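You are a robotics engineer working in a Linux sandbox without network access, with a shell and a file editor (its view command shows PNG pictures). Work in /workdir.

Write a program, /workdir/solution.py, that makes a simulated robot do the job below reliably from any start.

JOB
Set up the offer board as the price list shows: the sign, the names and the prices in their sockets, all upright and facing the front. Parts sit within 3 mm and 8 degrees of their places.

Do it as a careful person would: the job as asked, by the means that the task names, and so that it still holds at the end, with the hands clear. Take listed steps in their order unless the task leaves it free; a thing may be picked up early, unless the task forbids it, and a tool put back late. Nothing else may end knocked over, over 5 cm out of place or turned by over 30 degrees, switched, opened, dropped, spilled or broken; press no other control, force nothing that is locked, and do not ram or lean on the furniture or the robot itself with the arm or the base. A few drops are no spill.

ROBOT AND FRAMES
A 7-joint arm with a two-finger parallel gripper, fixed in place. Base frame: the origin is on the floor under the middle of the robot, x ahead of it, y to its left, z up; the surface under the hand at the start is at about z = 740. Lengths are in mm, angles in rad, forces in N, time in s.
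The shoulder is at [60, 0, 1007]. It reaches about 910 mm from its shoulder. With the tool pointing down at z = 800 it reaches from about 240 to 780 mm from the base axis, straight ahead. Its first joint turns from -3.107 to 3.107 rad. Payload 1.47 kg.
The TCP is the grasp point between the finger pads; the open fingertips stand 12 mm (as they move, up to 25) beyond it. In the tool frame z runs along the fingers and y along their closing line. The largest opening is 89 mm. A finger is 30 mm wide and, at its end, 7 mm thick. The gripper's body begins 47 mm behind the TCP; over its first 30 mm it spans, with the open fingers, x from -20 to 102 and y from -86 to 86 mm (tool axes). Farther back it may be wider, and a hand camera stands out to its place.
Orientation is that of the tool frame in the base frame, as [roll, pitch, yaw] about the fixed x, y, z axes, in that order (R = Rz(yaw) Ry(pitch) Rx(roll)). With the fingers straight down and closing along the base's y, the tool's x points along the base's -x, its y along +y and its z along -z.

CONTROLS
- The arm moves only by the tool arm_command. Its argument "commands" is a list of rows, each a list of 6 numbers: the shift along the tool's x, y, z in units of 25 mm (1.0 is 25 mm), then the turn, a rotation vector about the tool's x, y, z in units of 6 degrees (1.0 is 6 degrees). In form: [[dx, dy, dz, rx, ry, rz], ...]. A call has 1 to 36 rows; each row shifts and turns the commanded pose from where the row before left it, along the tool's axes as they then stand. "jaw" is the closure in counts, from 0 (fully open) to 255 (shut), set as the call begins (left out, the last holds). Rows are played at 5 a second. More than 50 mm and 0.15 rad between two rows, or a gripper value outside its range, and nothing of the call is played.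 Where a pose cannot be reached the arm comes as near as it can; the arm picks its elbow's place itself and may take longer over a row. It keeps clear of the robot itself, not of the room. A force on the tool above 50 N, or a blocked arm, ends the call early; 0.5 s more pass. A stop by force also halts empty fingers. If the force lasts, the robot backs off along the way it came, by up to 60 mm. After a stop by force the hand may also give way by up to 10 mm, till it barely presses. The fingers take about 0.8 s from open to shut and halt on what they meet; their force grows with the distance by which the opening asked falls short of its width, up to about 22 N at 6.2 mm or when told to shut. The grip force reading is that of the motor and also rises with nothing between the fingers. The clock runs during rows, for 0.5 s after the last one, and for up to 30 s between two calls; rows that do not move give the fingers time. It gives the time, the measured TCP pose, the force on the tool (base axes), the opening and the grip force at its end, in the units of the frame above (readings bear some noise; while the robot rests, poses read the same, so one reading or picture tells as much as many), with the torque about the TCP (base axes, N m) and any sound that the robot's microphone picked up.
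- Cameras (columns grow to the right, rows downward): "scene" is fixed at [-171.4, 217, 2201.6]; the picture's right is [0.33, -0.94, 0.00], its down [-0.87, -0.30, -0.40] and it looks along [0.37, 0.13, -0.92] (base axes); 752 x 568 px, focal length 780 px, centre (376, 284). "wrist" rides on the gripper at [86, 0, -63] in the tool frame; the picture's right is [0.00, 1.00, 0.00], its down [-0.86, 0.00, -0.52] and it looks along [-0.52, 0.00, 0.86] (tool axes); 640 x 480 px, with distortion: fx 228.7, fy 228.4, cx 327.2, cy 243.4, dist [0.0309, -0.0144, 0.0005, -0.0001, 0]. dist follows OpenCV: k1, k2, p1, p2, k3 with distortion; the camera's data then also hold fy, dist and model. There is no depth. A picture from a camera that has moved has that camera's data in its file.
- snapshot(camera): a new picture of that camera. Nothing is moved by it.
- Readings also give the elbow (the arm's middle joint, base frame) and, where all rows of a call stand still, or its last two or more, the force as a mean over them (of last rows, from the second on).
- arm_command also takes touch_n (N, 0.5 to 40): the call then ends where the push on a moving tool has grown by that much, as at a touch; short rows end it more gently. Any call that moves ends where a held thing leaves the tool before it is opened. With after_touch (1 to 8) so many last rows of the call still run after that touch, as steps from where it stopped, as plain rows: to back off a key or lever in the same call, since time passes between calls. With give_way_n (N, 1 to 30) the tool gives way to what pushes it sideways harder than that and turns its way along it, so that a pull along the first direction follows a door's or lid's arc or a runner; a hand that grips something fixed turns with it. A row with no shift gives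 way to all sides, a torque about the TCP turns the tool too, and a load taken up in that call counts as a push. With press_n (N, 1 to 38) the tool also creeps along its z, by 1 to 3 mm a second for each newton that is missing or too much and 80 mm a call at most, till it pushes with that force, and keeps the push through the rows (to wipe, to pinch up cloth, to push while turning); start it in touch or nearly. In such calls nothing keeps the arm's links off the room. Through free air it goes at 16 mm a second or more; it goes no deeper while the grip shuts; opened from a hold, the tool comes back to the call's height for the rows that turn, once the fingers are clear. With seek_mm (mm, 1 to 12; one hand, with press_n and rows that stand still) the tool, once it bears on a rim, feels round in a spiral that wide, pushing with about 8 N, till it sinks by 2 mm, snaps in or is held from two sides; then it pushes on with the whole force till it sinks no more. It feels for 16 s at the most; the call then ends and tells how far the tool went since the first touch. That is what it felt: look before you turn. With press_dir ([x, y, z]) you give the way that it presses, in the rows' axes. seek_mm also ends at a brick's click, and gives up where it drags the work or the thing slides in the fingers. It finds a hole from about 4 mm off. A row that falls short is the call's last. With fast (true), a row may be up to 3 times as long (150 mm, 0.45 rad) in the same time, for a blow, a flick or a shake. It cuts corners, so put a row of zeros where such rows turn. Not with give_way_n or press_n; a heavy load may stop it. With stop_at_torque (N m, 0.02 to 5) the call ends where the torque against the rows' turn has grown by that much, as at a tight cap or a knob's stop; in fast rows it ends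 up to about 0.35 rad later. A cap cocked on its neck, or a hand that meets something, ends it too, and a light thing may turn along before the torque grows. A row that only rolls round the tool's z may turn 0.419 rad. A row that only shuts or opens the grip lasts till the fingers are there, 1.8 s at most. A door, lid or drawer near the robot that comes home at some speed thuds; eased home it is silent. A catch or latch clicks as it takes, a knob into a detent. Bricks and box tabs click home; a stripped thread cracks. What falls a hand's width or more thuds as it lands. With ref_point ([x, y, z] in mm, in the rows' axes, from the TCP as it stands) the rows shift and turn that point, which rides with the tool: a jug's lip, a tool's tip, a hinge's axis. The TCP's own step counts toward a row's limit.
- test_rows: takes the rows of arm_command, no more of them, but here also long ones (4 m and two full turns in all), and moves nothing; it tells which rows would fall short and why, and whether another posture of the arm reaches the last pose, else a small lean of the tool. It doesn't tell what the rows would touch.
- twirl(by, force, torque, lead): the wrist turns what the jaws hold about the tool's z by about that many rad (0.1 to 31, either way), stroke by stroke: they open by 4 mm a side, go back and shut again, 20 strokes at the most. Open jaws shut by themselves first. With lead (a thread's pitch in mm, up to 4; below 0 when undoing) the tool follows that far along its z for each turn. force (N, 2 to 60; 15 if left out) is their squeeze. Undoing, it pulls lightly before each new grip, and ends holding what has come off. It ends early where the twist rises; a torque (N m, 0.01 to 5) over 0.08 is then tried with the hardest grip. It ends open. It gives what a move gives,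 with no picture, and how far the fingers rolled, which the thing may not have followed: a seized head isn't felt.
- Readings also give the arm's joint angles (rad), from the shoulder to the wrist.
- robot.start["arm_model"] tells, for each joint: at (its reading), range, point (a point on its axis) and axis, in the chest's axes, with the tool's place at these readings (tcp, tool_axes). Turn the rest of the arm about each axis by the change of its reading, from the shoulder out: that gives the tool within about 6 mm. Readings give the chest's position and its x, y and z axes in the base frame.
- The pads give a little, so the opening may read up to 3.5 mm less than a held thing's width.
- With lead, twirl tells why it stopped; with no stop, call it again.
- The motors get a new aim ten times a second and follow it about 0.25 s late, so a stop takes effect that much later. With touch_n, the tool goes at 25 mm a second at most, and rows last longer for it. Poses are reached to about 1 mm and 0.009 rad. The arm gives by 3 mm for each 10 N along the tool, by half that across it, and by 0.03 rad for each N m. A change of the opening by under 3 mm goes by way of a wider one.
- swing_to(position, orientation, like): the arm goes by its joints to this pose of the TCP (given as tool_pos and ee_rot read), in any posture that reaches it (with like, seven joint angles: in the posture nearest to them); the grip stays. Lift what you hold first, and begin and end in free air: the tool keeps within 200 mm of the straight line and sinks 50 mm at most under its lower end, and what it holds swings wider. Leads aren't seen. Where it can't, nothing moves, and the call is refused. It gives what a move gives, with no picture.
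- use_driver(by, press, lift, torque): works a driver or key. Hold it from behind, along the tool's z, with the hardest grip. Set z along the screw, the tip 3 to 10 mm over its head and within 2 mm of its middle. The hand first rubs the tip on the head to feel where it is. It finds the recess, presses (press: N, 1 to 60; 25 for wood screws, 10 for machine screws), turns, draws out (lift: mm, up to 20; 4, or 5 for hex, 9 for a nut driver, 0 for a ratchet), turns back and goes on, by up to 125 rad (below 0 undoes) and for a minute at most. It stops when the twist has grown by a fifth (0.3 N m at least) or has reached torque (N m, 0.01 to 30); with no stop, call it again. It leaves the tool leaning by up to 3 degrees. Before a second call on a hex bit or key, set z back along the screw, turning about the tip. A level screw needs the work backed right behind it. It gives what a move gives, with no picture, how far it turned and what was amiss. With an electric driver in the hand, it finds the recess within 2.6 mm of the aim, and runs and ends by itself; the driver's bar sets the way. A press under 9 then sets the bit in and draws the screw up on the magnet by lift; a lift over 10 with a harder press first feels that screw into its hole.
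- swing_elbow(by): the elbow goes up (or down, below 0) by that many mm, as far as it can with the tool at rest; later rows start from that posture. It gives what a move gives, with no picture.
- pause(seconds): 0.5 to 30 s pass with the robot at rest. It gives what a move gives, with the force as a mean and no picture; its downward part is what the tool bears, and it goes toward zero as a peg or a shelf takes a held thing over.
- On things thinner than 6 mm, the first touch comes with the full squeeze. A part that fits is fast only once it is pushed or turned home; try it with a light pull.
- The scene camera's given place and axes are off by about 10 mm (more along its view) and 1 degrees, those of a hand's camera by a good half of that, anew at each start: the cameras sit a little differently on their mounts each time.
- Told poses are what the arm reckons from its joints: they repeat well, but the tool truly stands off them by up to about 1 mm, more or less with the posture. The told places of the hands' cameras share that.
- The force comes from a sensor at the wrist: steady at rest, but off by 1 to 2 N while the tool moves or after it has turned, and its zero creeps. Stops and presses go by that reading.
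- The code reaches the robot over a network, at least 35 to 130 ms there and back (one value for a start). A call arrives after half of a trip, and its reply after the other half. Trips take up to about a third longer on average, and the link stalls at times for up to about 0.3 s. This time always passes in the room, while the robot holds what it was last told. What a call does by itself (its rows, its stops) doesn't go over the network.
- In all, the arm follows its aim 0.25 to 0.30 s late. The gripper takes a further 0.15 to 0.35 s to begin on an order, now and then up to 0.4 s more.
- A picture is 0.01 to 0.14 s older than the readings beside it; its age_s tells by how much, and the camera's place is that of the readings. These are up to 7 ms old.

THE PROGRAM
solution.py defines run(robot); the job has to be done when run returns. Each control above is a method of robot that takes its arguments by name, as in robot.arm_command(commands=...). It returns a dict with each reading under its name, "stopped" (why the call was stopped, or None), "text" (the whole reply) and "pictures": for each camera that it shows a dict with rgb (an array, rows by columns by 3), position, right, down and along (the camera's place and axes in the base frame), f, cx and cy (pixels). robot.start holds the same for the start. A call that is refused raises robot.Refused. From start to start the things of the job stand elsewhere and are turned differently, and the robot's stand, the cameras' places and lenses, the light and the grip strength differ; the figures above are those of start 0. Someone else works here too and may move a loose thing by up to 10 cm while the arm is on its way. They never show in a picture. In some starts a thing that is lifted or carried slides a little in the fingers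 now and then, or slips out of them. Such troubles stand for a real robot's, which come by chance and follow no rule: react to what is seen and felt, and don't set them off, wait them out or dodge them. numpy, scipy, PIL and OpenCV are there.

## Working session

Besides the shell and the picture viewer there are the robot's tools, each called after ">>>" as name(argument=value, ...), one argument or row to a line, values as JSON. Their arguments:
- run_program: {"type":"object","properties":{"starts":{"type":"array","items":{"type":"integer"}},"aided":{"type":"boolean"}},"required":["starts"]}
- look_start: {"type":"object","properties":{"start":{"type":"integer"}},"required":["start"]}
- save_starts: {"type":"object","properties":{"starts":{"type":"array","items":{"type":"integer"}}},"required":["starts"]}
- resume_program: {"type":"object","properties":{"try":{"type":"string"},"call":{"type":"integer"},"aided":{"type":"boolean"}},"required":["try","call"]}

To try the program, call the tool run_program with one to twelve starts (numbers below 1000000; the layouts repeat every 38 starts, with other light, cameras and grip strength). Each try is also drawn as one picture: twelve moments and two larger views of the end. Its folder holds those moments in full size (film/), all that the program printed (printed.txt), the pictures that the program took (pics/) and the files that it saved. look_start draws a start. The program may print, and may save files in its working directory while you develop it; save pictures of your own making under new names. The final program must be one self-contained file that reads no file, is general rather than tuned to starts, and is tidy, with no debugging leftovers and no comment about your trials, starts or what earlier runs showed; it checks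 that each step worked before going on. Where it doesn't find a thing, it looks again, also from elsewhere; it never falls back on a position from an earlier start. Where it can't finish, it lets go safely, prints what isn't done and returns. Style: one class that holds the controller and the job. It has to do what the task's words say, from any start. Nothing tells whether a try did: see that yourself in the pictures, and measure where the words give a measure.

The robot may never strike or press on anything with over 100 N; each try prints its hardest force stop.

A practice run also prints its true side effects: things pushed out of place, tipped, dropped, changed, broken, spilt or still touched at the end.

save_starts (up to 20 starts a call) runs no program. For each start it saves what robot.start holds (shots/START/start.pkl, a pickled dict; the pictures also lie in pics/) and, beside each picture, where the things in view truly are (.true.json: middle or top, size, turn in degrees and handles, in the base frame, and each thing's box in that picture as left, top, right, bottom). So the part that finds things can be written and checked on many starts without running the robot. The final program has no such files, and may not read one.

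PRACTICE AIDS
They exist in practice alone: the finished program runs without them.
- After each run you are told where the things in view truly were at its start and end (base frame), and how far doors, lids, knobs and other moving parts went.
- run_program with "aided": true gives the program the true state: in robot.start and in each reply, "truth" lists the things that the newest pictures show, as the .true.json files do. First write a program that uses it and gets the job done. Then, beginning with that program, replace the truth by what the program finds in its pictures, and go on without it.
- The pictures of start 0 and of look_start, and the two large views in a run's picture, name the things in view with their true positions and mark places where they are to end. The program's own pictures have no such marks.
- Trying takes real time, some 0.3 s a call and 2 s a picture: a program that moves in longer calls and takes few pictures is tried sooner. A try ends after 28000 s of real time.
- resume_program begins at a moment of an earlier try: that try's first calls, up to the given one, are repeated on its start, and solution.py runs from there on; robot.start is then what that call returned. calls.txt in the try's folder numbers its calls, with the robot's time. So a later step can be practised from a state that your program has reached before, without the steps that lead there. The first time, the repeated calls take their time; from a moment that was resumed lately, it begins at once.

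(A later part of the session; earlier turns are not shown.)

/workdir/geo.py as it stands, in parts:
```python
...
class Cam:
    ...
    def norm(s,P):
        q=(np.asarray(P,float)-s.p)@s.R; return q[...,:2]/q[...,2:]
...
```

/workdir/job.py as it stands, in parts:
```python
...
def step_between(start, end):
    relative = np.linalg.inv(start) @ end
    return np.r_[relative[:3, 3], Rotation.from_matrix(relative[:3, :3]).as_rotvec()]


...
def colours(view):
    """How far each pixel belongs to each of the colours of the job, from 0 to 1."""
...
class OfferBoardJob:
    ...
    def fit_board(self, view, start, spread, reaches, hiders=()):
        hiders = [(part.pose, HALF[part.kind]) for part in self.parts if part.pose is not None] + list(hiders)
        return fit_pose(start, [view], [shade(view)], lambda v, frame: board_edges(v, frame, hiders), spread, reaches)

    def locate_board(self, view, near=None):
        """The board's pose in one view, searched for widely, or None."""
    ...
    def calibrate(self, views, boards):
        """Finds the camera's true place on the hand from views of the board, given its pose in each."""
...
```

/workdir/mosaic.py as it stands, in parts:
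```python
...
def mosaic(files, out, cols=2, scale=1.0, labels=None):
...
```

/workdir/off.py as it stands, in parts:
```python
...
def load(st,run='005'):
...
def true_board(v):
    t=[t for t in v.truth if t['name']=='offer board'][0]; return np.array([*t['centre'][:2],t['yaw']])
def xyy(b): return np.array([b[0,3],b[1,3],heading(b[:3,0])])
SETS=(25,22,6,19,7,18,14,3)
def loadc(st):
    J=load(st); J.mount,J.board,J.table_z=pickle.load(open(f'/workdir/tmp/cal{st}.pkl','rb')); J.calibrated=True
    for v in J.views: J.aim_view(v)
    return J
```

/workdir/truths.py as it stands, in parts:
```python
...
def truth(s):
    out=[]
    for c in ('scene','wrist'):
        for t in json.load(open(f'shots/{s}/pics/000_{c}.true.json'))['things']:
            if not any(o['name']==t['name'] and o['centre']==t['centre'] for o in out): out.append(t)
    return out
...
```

```bash
cd /workdir && cat src/40_job.py kin.py off.py t5.py t6.py; cat solution.py | tail -120
```

```text
# ---------------------------------------------------------------- the controller and the job

class OfferBoardJob:
    def __init__(self, robot):
        self.robot = robot
        self.reading = robot.start
        self.mount = np.eye(4)
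        self.calibrated = False
        self.wood = np.array([140.0, 120, 95])
        self.table_z = TABLE_Z
        self.board = None
        self.parts = []
        self.views = []

    # ------------------------------------------------------------ seeing the board

    def aim_view(self, view):
        """Gives the view the camera's calibrated pose and masks the hand."""
        view.pose = view.told @ self.mount
        hand = hand_boxes(view.opening, view.tool)[:12]
        view.valid = view.framed & ~cover(view, hand, 2 if self.calibrated else 8)

    def search_board(self, view, middle, reach, yaws):
        light = np.log(cv2.GaussianBlur(view.rgb.max(2), (0, 0), 1.0) + 4.0) - 4
        image = np.dstack([np.ones_like(light), light, light ** 2]) * view.valid[..., None]
        filled = {part.socket for part in self.parts if part.seated}
        return sweep(lambda points: sample(image, project(view, points)), board_pattern(filled), board_score,
                     (*middle[:2], self.table_z), reach, 5, yaws)

    def fit_board(self, view, start, spread, reaches, hiders=()):
        hiders = [(part.pose, HALF[part.kind]) for part in self.parts if part.pose is not None] + list(hiders)
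        return fit_pose(start, [view], [shade(view)], lambda v, frame: board_edges(v, frame, hiders), spread, reaches)

    def locate_board(self, view, near=None):
        """The board's pose in one view, searched for widely, or None."""
        if near is None:
            _, x, y, yaw = self.search_board(view, on_level(view, (320, 170), self.table_z)[0], 380, range(0, 360, 6))
        else:
            _, x, y, yaw = self.search_board(view, near[:3, 3], 140, heading(near[:3, 0]) + np.arange(-48, 49, 4))
        _, x, y, yaw = self.search_board(view, (x, y), 15, yaw + np.arange(-6, 6.1, 1.5))
        lean = 0.002 if self.calibrated else 0.01
        board, support, count = self.fit_board(view, level_pose(x, y, self.table_z, yaw),
                                               (10, 10, 1 if self.calibrated else 10, lean, lean, 0.1), (7, 7, 5, 4, 3, 2, 1.5))
        return board if support > 0.6 and count > 80 else None

    def calibrate(self, views, boards):
        """Finds the camera's true place on the hand from views of the board, given its pose in each."""
        targets = []
        for view, board in zip(views, boards):
            edges = board_edges(view, board, [])
            offset, contrast, slope = match_edges(view, shade(view), edges, 1.5)
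            local = apply(np.linalg.inv(board), edges.points)
            seen = apply(np.linalg.inv(view.pose), edges.points)
            weight = np.sqrt(edge_weights(offset, contrast, 1.5) * 100 / len(offset))
            targets.append((local, seen, slope @ view.pose[:3, :3], offset, weight))
        start, mount = level_pose(*boards[-1][:2, 3], self.table_z, heading(boards[-1][:3, 0])), self.mount

        def misfit(values):
            board, errors = nudged(start, np.r_[values[6:9], 0, 0, values[9]]), []
            for view, (local, seen, slope, offset, weight) in zip(views, targets):
                moved = apply(np.linalg.inv(view.told @ nudged(mount, values)) @ board, local)
                errors.append((np.sum((moved * seen[:, 2:] / moved[:, 2:] - seen) * slope, 1) - offset) * weight)
            return np.r_[np.concatenate(errors), values[8] * 1.5, values[:6] / (10, 10, 10, 0.01, 0.01, 0.01)]

        fit = least_squares(misfit, np.zeros(10), x_scale="jac")
        if np.sqrt(np.mean(fit.fun ** 2)) > 0.8:
            return False
        self.mount, self.calibrated = nudged(mount, fit.x), True
        self.board = nudged(start, np.r_[fit.x[6:9], 0, 0, fit.x[9]])
        self.table_z = self.board[2, 3]
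        self.cal_rms = np.sqrt(np.mean(fit.fun ** 2))
        for view in self.views:
            self.aim_view(view)
        return True
import numpy as np
from scipy.spatial.transform import Rotation as Rot
def R_of(yaw, tilt=0):
    return Rot.from_euler('z',yaw,degrees=True).as_matrix()@np.diag([1.,-1,-1])@Rot.from_euler('y',tilt,degrees=True).as_matrix()
class Arm:
    def __init__(s,st):
        m=st['arm_model']; s.at=np.array(m['at']); s.lim=np.array(m['range'])
        s.pt=np.array(m['point'])+st['chest position']; s.ax=np.array(m['axis']); s.ax/=np.linalg.norm(s.ax,axis=1)[:,None]
        s.tcp=np.array(m['tcp'])+st['chest position']; s.R=Rot.from_matrix(np.array(m['tool_axes']).T).as_matrix()
    def fk(s,q):
        q=np.atleast_2d(q); n=len(q); R=np.tile(np.eye(3),(n,1,1)); t=np.zeros((n,3)); P=[];A=[]
        for j in range(7):
            p=R@s.pt[j]+t; a=R@s.ax[j]; P.append(p);A.append(a)
            R=Rot.from_rotvec(a*(q[:,j]-s.at[j])[:,None]).as_matrix()@R; t=p-R@s.pt[j]
        return R@s.tcp+t,R@s.R,np.stack(P,1),np.stack(A,1)
    def ik(s,p,R,q=None):
        p=np.atleast_2d(p); R=R.reshape(-1,3,3)
        if q is None:
            w=p-R[:,:,2]*200-s.pt[0]; az=np.arctan2(w[:,1],w[:,0]); yaw=np.arctan2(R[:,1,1],R[:,0,1])+np.pi/2
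            q=np.tile([0,.3,0,1.7,0,1.1,0],(len(p),1)); q[:,0]=az; q[:,6]=(az-yaw+np.pi)%(2*np.pi)-np.pi
        q=np.array(q,float).reshape(-1,7); free=[0,1,3,4,5,6]
        for i in range(25):
            t,Q,P,A=s.fk(q)
            e=np.c_[(p-t)/300,Rot.from_matrix(R@Q.transpose(0,2,1)).as_rotvec()]
            J=np.concatenate([np.cross(A,t[:,None]-P)/300,A],2)[:,free]
            d=np.linalg.solve(J@J.transpose(0,2,1)+1e-3*np.eye(6),J@e[...,None])[...,0]
            q[:,free]+=d/np.maximum(1,abs(d).max(1)/.4)[:,None]
        return q,np.linalg.norm(e,axis=1)*300
import glob, pickle, time, sys, types, json
import numpy as np
np.set_printoptions(precision=2,suppress=True,linewidth=200)
src=''.join(open(f).read() for f in sorted(glob.glob('/workdir/src/*.py')))
open('/workdir/job.py','w').write(src)
from job import *
from truths import *
from mosaic import mosaic
def tool_of(r): return pose(r['tool_pos'],Rotation.from_euler('xyz',r['ee_rot']).as_matrix())
def load(st,run='005'):
    L=pickle.load(open(f'/workdir/runs/{run}_start{st}/log.pkl','rb'))
    J=OfferBoardJob(types.SimpleNamespace(start=start(st%38)))
    for t,r,s in L:
        if 'wrist' not in s['pictures'] or r is None: continue
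        v=make_view(s['pictures']['wrist'],tool_of(r),r['grip_width']); v.tag=t; v.truth=s.get('truth'); J.aim_view(v); J.views.append(v)
        if v.wood is None: v.wood=J.wood
        J.wood=v.wood
    return J
def true_board(v):
    t=[t for t in v.truth if t['name']=='offer board'][0]; return np.array([*t['centre'][:2],t['yaw']])
def xyy(b): return np.array([b[0,3],b[1,3],heading(b[:3,0])])
SETS=(25,22,6,19,7,18,14,3)
def loadc(st):
    J=load(st); J.mount,J.board,J.table_z=pickle.load(open(f'/workdir/tmp/cal{st}.pkl','rb')); J.calibrated=True
    for v in J.views: J.aim_view(v)
    return J
from off import *
for st in SETS:
    J=load(st); out=[]
    for v in J.views[:3]:
        t=time.time(); b=J.locate_board(v); out.append(None if b is None else (xyy(b)-true_board(v)).round(0).tolist())
        if b is not None: near=b
    print(st,out,round(time.time()-t,1))
    V=[v for v in J.views if v.tag=='board']; B=[J.locate_board(v,near) for v in V]
    print('   ',[None if b is None else (xyy(b)-true_board(v)).round(0).tolist() for b,v in zip(B,V)])
    ok=J.calibrate([v for v,b in zip(V,B) if b is not None],[b for b in B if b is not None])
    if not ok: print('FAILED'); continue
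    print('   ',step_between(np.eye(4),J.mount)*[1,1,1,1e3,1e3,1e3],xyy(J.board)-true_board(V[-1]),J.table_z.round(2),J.cal_rms.round(2))
    pickle.dump((J.mount,J.board,J.table_z),open(f'tmp/cal{st}.pkl','wb'))
    r=[J.fit_board(v,J.board,(3,3,2,.003,.003,.02),(4,3,2,1.5)) for v in J.views if v.tag=='mid']
    print('   ',[(step_between(J.board,b)[:3].round(1).tolist(),round(float(s),2),n) for b,s,n in r if n>40])
from off import *
def ortho(v,frame,w,h,res):
    u=np.arange(-w/2,w/2,res); t=np.arange(h/2,-h/2,-res)
    P=np.stack(np.meshgrid(u,t,[0.]),-1)[:,:,0]
    return sample(v.rgb,project(v,apply(frame,P)))[...,::-1].astype(np.uint8)
if __name__=='__main__':
    J=loadc(6); ims=[]
    F=level_pose(740,-270,0,-93)
    for z in (740,840,860):
        im=ortho(J.views[0],shifted(F,z*Z),500,560,1); 
        ims.append(im)
    ims.append(ortho(J.views[1],shifted(F,840*Z),500,560,1))
    for k in (9,8): ims.append(ortho(J.views[k],shifted(F,840*Z),500,560,1))
    for im in ims:
        im[:]=255*(im/255.)**.7
        for x in range(0,500,50):
            for y in range(30,560,50): cv2.circle(im,(x,y),2,(0,255,0),-1)
    mosaic(ims,'tmp/a.png',3,1)
    # list from scene pictures
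    from geo import Cam
    import geo
    pts={0:[(54,196),(252,85),(308,209),(137,313)],7:[(167,24),(337,70),(291,245),(129,177)]}
    for s,p in pts.items():
        c=Cam(start(s)['pictures']['scene']); p=np.array(p,float)
        f=c.plane(p[2:],740); ex=unit(f[0]-f[1]); W=np.linalg.norm(f[0]-f[1]); print(s,f,W,heading(ex))
        for k,o in ((0,f[1]),(1,f[0])):
            d=c.ray(p[k:k+1])[0]; t=(o-c.p)@ex/(d@ex); q=c.p+d*t-o; print('  top',q@np.cross(Z,ex),q[2],np.linalg.norm(q))
import numpy as np
from scipy.spatial.transform import Rotation as Rot
def R_of(yaw, tilt=0):
    return Rot.from_euler('z',yaw,degrees=True).as_matrix()@np.diag([1.,-1,-1])@Rot.from_euler('y',tilt,degrees=True).as_matrix()
class Arm:
    def __init__(s,st):
        m=st['arm_model']; s.at=np.array(m['at']); s.lim=np.array(m['range'])
        s.pt=np.array(m['point'])+st['chest position']; s.ax=np.array(m['axis']); s.ax/=np.linalg.norm(s.ax,axis=1)[:,None]
        s.tcp=np.array(m['tcp'])+st['chest position']; s.R=Rot.from_matrix(np.array(m['tool_axes']).T).as_matrix()
    def fk(s,q):
        q=np.atleast_2d(q); n=len(q); R=np.tile(np.eye(3),(n,1,1)); t=np.zeros((n,3)); P=[];A=[]
        for j in range(7):
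            p=R@s.pt[j]+t; a=R@s.ax[j]; P.append(p);A.append(a)
            R=Rot.from_rotvec(a*(q[:,j]-s.at[j])[:,None]).as_matrix()@R; t=p-R@s.pt[j]
        return R@s.tcp+t,R@s.R,np.stack(P,1),np.stack(A,1)
    def ik(s,p,R,q=None):
        p=np.atleast_2d(p); R=R.reshape(-1,3,3)
        if q is None:
            w=p-R[:,:,2]*200-s.pt[0]; az=np.arctan2(w[:,1],w[:,0]); yaw=np.arctan2(R[:,1,1],R[:,0,1])+np.pi/2
            q=np.tile([0,.3,0,1.7,0,1.1,0],(len(p),1)); q[:,0]=az; q[:,6]=(az-yaw+np.pi)%(2*np.pi)-np.pi
        q=np.array(q,float).reshape(-1,7); free=[0,1,3,4,5,6]
        for i in range(25):
            t,Q,P,A=s.fk(q)
            e=np.c_[(p-t)/300,Rot.from_matrix(R@Q.transpose(0,2,1)).as_rotvec()]
            J=np.concatenate([np.cross(A,t[:,None]-P)/300,A],2)[:,free]
            d=np.linalg.solve(J@J.transpose(0,2,1)+1e-3*np.eye(6),J@e[...,None])[...,0]
            q[:,free]+=d/np.maximum(1,abs(d).max(1)/.4)[:,None]
        return q,np.linalg.norm(e,axis=1)*300
import pickle, time
def run(robot):
    log=[]; A=Arm(robot.start); T=[robot.start['truth']]
    def look(p,R,tag):
        q,e=A.ik(np.array(p,float),R)
        if e[0]>1: return
        try:
            r=robot.swing_to(position=[float(v) for v in p],orientation=Rot.from_matrix(R).as_euler('xyz').tolist(),like=np.clip(q[0],A.lim[:,0],A.lim[:,1]).tolist())
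        except robot.Refused as e:
            print('refused',tag,e); return
        s=robot.snapshot(camera='wrist'); T[0]=s['truth']
        log.append((tag,r,s)); return s
    def pol(r,az,z): return np.array([60+r*np.cos(np.radians(az)),r*np.sin(np.radians(az)),z])
    def aim(c,d,yaw,tilt,beta,tag):
        R=R_of(yaw,tilt); b=np.radians(beta); cam=c-d*R@[-np.sin(b),0,np.cos(b)]; look(cam-R@[86,0,-63],R,tag)
    for az in (-15,25,65): look(pol(440,az,1180),R_of(az,28),'survey')
    def board(): return [t for t in T[0]+robot.start['truth'] if t['name']=='offer board'][0]
    b=board(); c=np.array(b['centre']); az=np.degrees(np.arctan2(c[1],c[0]-60))
    for d in (25,-25): look(pol(500,az+d,1200),R_of(az+d,58),'out')
    for dy,ti,d in ((-85,5,230),(0,32,300),(85,10,215),(150,0,250)):
        b=board(); aim(np.array(b['centre'])-20*np.array([-np.sin(np.radians(b['yaw'])),np.cos(np.radians(b['yaw'])),0]),d,az+dy,ti,ti,'board')
    P=[t for t in T[0] if 'block' in t['name'] or 'sign' in t['name']]
    P.sort(key=lambda t:np.arctan2(t['centre'][1],t['centre'][0]-60))
    done=[]
    for t in P:
        c=np.array(t['centre'])
        if any(np.linalg.norm(c-d)<120 for d in done): continue
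        done.append(c); az=np.degrees(np.arctan2(c[1],c[0]-60)); r=np.hypot(c[0]-60,c[1])
        aim(c,235,az,np.interp(r,[250,600,800],[0,15,35]),np.interp(r,[250,600,800],[20,12,15]),'mid')
    pickle.dump(log,open('log.pkl','wb'))
```

```bash
cd /workdir && cat > t8.py <<'E'
from off import *
ims=[]
for st in (13,15,21,28,32,37):
    J=load(st,'006')
    for v in J.views:
        if v.tag in('survey','out'): ims.append(v.rgb[...,::-1])
mosaic(ims[:15],'tmp/a.png',5,0.6)
mosaic(ims[15:],'tmp/b.png',5,0.6)
print(len(ims))
E
python t8.py; cat mosaic.py truths.py; python - <<'E'
from truths import *
import json
t=truth(15)
print(type(t))
for x in t: print(x)
E
```

```text
30
import sys, cv2, numpy as np
def mosaic(files, out, cols=2, scale=1.0, labels=None):
    ims=[cv2.imread(f) if isinstance(f,str) else f for f in files]
    ims=[cv2.resize(i,None,fx=scale,fy=scale,interpolation=cv2.INTER_CUBIC if scale>1 else cv2.INTER_AREA) for i in ims]
    h=max(i.shape[0] for i in ims); w=max(i.shape[1] for i in ims)
    rows=(len(ims)+cols-1)//cols
    M=np.zeros((rows*h,cols*w,3),np.uint8)
    for k,i in enumerate(ims):
        if i.ndim==2: i=cv2.cvtColor(i,cv2.COLOR_GRAY2BGR)
        M[k//cols*h:k//cols*h+i.shape[0],k%cols*w:k%cols*w+i.shape[1]]=i
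        if labels: cv2.putText(M,str(labels[k]),(k%cols*w+3,k//cols*h+16),0,0.55,(0,255,0),2)
    cv2.imwrite(out,M)
if __name__=='__main__':
    mosaic(sys.argv[4:],sys.argv[1],int(sys.argv[2]),float(sys.argv[3]))
import json, pickle, numpy as np
def truth(s):
    out=[]
    for c in ('scene','wrist'):
        for t in json.load(open(f'shots/{s}/pics/000_{c}.true.json'))['things']:
            if not any(o['name']==t['name'] and o['centre']==t['centre'] for o in out): out.append(t)
    return out
def start(s): return pickle.load(open(f'shots/{s}/start.pkl','rb'))
<class 'list'>
{'name': 'offer board', 'centre': [533.0, -100.0, 798.0], 'size': [260.0, 202.0, 116.0], 'yaw': -180.0, 'tilt': 0, 'foot_top_z': [740.0, 856.0], 'box': [289, 179, 452, 329]}
{'name': 'offer sign', 'centre': [533.0, 231.0, 772.0], 'size': [160.0, 14.0, 56.0], 'yaw': -91.0, 'tilt': 0, 'foot_top_z': [744.0, 800.0], 'box': [258, 345, 313, 433]}
{'name': 'soy sauce name block', 'centre': [365.0, 25.0, 758.0], 'size': [88.0, 18.0, 36.0], 'yaw': -77.0, 'tilt': 0, 'foot_top_z': [740.0, 776.0], 'box': [411, 316, 430, 366]}
{'name': 'number seven block', 'centre': [308.0, -567.0, 758.0], 'size': [26.0, 18.0, 36.0], 'yaw': -46.0, 'tilt': 0, 'foot_top_z': [740.0, 776.0], 'box': [541, 150, 555, 170]}
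{'name': 'number nine block', 'centre': [665.0, -295.0, 758.0], 'size': [26.0, 18.0, 36.0], 'yaw': -177.0, 'tilt': 0, 'foot_top_z': [740.0, 776.0], 'box': [348, 175, 362, 189]}
{'name': 'number five block', 'centre': [281.0, -426.0, 758.0], 'size': [26.0, 18.0, 36.0], 'yaw': -38.0, 'tilt': 0, 'foot_top_z': [740.0, 776.0], 'box': [532, 192, 548, 213]}
{'name': 'oyster sauce name block', 'centre': [488.0, 85.0, 758.0], 'size': [88.0, 18.0, 36.0], 'yaw': 162.0, 'tilt': 0, 'foot_top_z': [740.0, 776.0], 'box': [328, 319, 368, 362]}
{'name': 'number five block', 'centre': [288.0, -89.0, 758.0], 'size': [26.0, 18.0, 36.0], 'yaw': -56.0, 'tilt': 0, 'foot_top_z': [740.0, 776.0], 'box': [474, 301, 488, 323]}
{'name': 'number eight block', 'centre': [346.0, -385.0, 762.0], 'size': [26.0, 18.0, 36.0], 'yaw': -18.0, 'tilt': 0, 'foot_top_z': [744.0, 780.0], 'box': [497, 193, 513, 214]}
{'name': 'number zero block', 'centre': [465.0, -393.0, 762.0], 'size': [26.0, 18.0, 36.0], 'yaw': -127.0, 'tilt': 0, 'foot_top_z': [744.0, 780.0], 'box': [448, 175, 463, 194]}
{'name': 'sugar name block', 'centre': [609.0, 49.0, 758.0], 'size': [88.0, 18.0, 36.0], 'yaw': 175.0, 'tilt': 0, 'foot_top_z': [740.0, 776.0], 'box': [279, 287, 322, 322]}
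{'name': 'number three block', 'centre': [281.0, -316.0, 758.0], 'size': [26.0, 18.0, 36.0], 'yaw': 172.0, 'tilt': 0, 'foot_top_z': [740.0, 776.0], 'box': [514, 225, 532, 246]}
{'name': 'number six block', 'centre': [315.0, -194.0, 758.0], 'size': [26.0, 18.0, 36.0], 'yaw': 40.0, 'tilt': 0, 'foot_top_z': [740.0, 776.0], 'box': [479, 260, 496, 280]}
{'name': 'number zero block', 'centre': [273.0, -218.0, 758.0], 'size': [26.0, 18.0, 36.0], 'yaw': 90.0, 'tilt': 0, 'foot_top_z': [740.0, 776.0], 'box': [504, 258, 518, 280]}
{'name': 'name tray', 'centre': [425.0, 233.0, 746.0], 'size': [200.0, 280.0, 12.0], 'yaw': -91.0, 'tilt': 0, 'foot_top_z': [740.0, 752.0], 'box': [245, 348, 435, 501]}
{'name': 'vinegar name block', 'centre': [372.0, 263.0, 762.0], 'size': [88.0, 18.0, 36.0], 'yaw': -97.0, 'tilt': 0, 'foot_top_z': [744.0, 780.0], 'box': [342, 415, 379, 469]}
```

View /workdir/tmp/a.png

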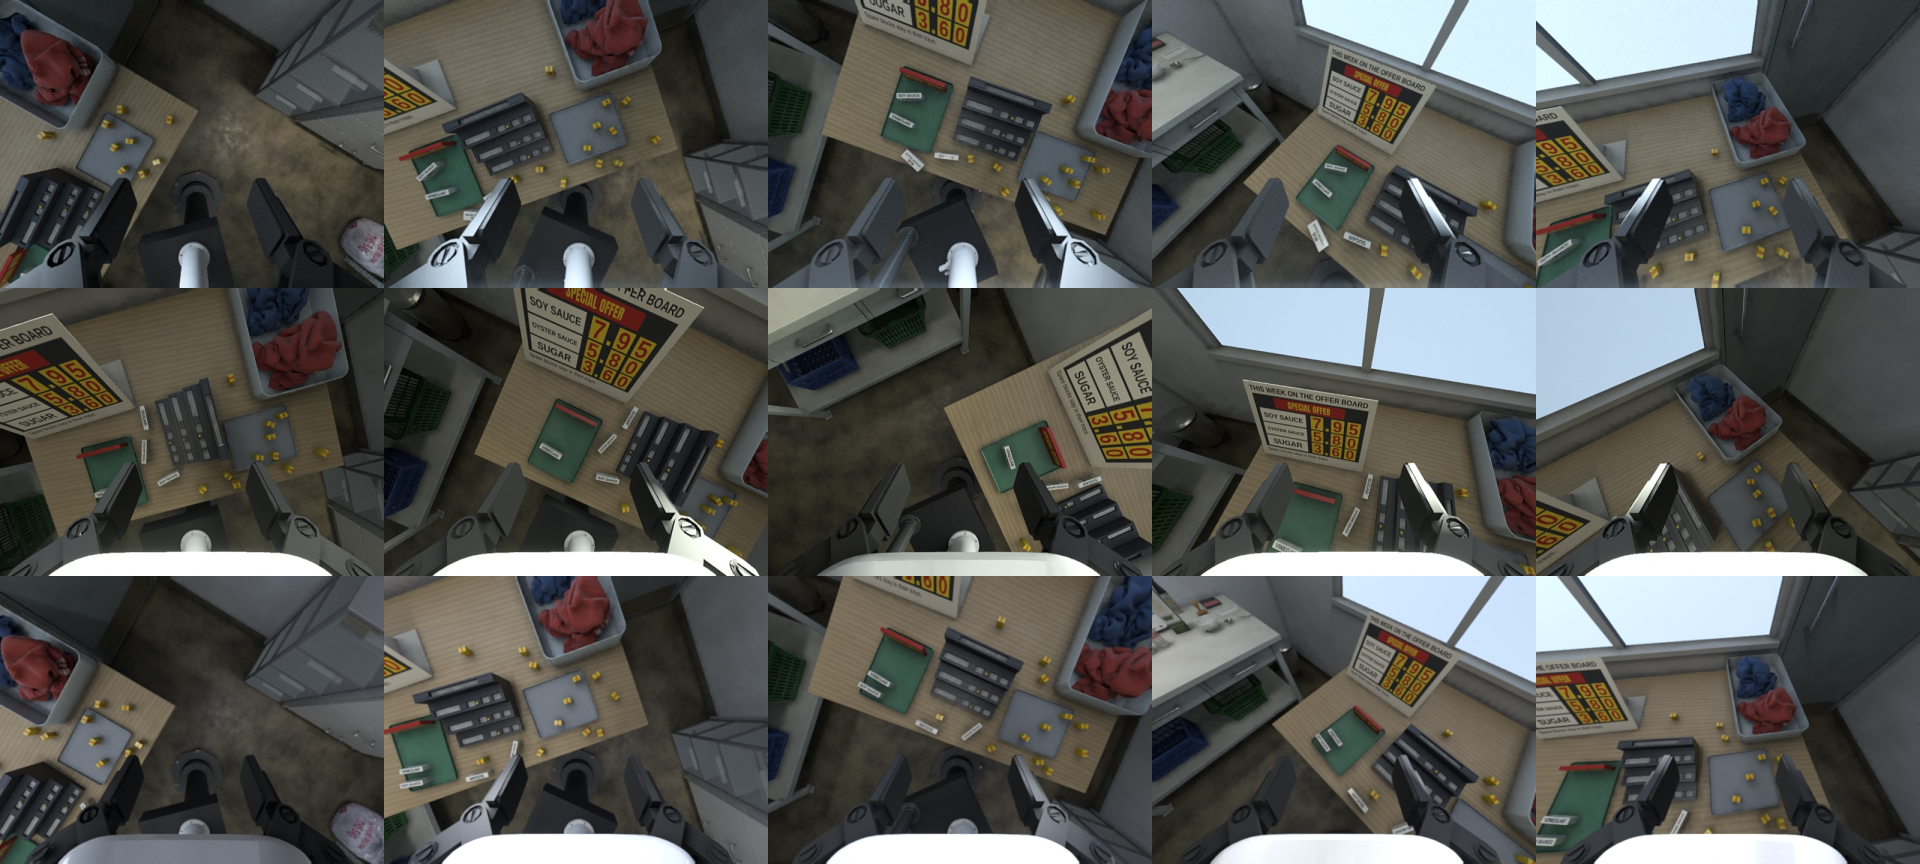

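```bash
cd /workdir && cat > t8.py <<'E'
from off import *
ims=[]
for st,k in ((13,1),(13,5),(28,2),(37,3)):
    J=load(st,'006')
    V=[v for v in J.views if v.tag=='mid']
    ims.append(V[k].rgb[...,::-1])
mosaic(ims,'tmp/a.png',2,1.4)
E
python t8.py
```

```text
(no output)
```

View /workdir/tmp/a.png

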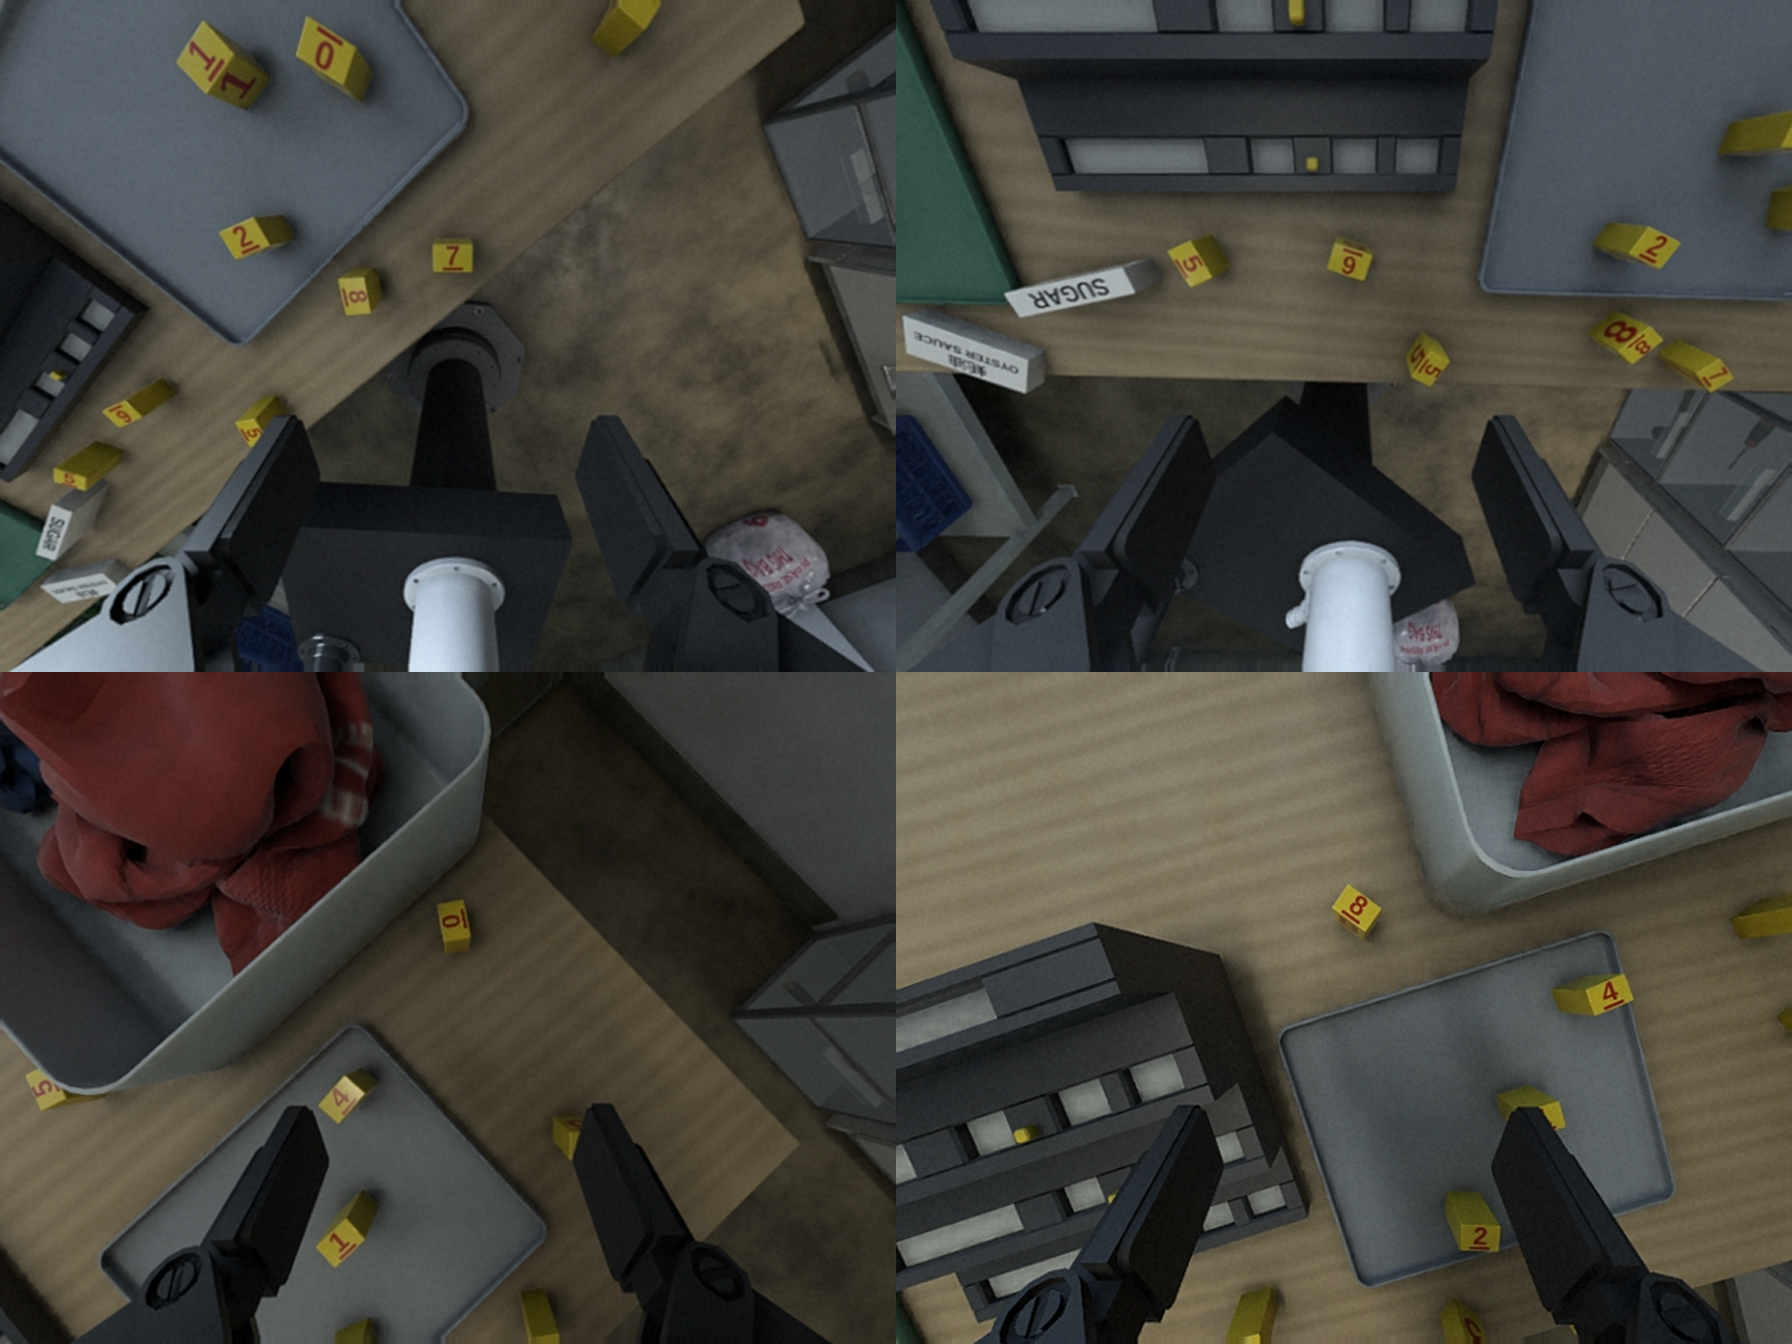

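```bash
cd /workdir
cat > t5b.py <<'E'
from off import *
for st,run in [(s,'005') for s in SETS]+[(s,'006') for s in (13,15,21,28,32,37)]:
    J=load(st,run); out=[]; S=[]
    for v in J.views[:3]:
        b=J.locate_board(v); out.append(None if b is None else (xyy(b)-true_board(v)).round(0).tolist())
        if b is not None: near=b; S.append((v,b))
    V=[v for v in J.views if v.tag=='board']; B=[J.locate_board(v,near) for v in V]
    P=[(v,b) for v,b in zip(V,B) if b is not None]
    P=[(v,b) for v,b in S+P if np.abs(true_board(v)-true_board(V[-1])).max()<2]
    ok=J.calibrate(*zip(*P))
    if not ok: print('FAILED'); continue
    print(st,len(S),len(P),step_between(np.eye(4),J.mount)*[1,1,1,1e3,1e3,1e3],xyy(J.board)-true_board(V[-1]),J.table_z.round(2),J.cal_rms.round(2))
    pickle.dump((J.mount,J.board,J.table_z),open(f'tmp/cal{st}.pkl','wb'))
    r=[J.fit_board(v,J.board,(3,3,2,.003,.003,.02),(4,3,2,1.5)) for v in J.views if v.tag=='mid']
    print('      ',np.array([np.linalg.norm(step_between(J.board,b)[:3]) for b,s,n in r if n>40]))
E
python t5b.py
sed -i 's/^def loadc(st):/ALL=SETS+(13,15,21,28,32,37)\ndef loadc(st):/; s/J=load(st); J.mount/J=load(st,"005" if st in SETS else "006"); J.mount/' off.py
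cat > t8.py <<'E'
from off import *
ims=[]
for st in ALL[::2]+ALL[1:2]:
    J=loadc(st)
    v=J.views[1]
    c=colours(v)
    im=np.zeros((480,640,3),np.float32)
    for m,col in ((c.wood,(40,70,100)),(c.grey,(110,110,110)),(c.white,(255,255,255)),(c.green,(0,200,0)),(c.blue,(255,60,0)),(c.red,(0,0,255)),(c.yellow,(0,255,255))):
        im+= m[...,None]*(np.array(col)-im)
    ims+= [v.rgb[...,::-1],im.astype(np.uint8)]
mosaic(ims,'tmp/a.png',4,0.75)
E
python t8.py
```

```text
25 2 6 [-0.25 -2.93 -6.11  3.23  0.44  2.35] [-0.57 -0.27 -0.3 ] 740.25 0.12
       [2.75 1.69 0.71 0.46 0.64 0.73]
22 2 6 [  4.03  -7.09 -17.6  -20.05  -4.01   0.55] [-0.34 -0.09 -0.07] 740.9 0.13
       [3.02 1.8  0.82 0.69 0.39 0.64]
6 2 6 [  0.23  -2.21 -12.4   -9.37   2.16  -5.53] [ 0.11 -0.04 -0.32] 740.5 0.14
       [1.78 1.13 0.17 0.39 1.4  0.36 0.85]
19 2 4 [-1.12  6.14 -6.7  -5.92 -0.93  5.49] [-0.76  1.1   0.36] 739.96 0.1
       [3.02 1.02 0.71 0.68 3.98]
7 2 5 [-1.46 -0.47  2.04 -5.92  5.39 -3.47] [ 1.92  0.24 -0.22] 740.85 0.1
       [0.83 3.31 3.9 ]
18 2 4 [ -1.88   4.18  -9.43 -14.81   1.89  -5.13] [-0.18  2.62  0.4 ] 740.11 0.17
       [0.21 0.35 0.9  1.96 2.05]
14 2 6 [-3.18  1.58  0.57 -0.11  3.44  3.2 ] [-1.71 -0.95  0.46] 740.71 0.12
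       [3.62 3.39 2.59 1.88 1.09 0.77 0.51 0.7 ]
3 2 6 [-1.13 -1.5   2.87  3.74 -0.8  -3.18] [-0.7  -1.59 -0.02] 740.78 0.12
       [3.39 2.15 0.57 0.57 0.47 0.41 0.8  2.  ]
13 2 6 [ 2.83 -0.78  2.86 -7.69  7.25  0.1 ] [-0.1  -0.62 -0.38] 740.74 0.14
       [2.9  3.04 3.66 1.87 1.75 1.46 0.45 0.65 1.54]
15 2 6 [ 2.    1.28 -4.64 -0.13  3.5  -0.17] [0.41 0.04 0.45] 740.48 0.13
       [2.49 1.61 0.71 1.05 0.41 0.62 0.37 0.55]
21 2 6 [  3.68  -4.36 -13.67   2.02   3.31  -1.47] [-0.26 -2.09 -0.11] 739.59 0.14
       [2.41 1.69 1.55 1.68 1.48 1.23 0.63 1.29 2.03]
28 2 5 [ 1.57 -6.39 -2.6  -4.95  9.98  8.49] [-0.59 -1.97 -0.35] 740.02 0.15
       [0.89 3.99 2.41 2.12 1.07 0.79 2.28 2.41]
32 2 6 [ 1.26 -0.28  1.93  9.17 -1.    0.41] [-0.56  0.11 -0.35] 740.25 0.13
       [2.76 0.09 0.74 1.02 1.83]
37 2 6 [ -1.44  -4.48   5.67 -11.07   2.2   -7.33] [-0.31  0.46  0.22] 741.14 0.46
       [3.85 2.96 2.09 1.52 2.16 3.  ]
```

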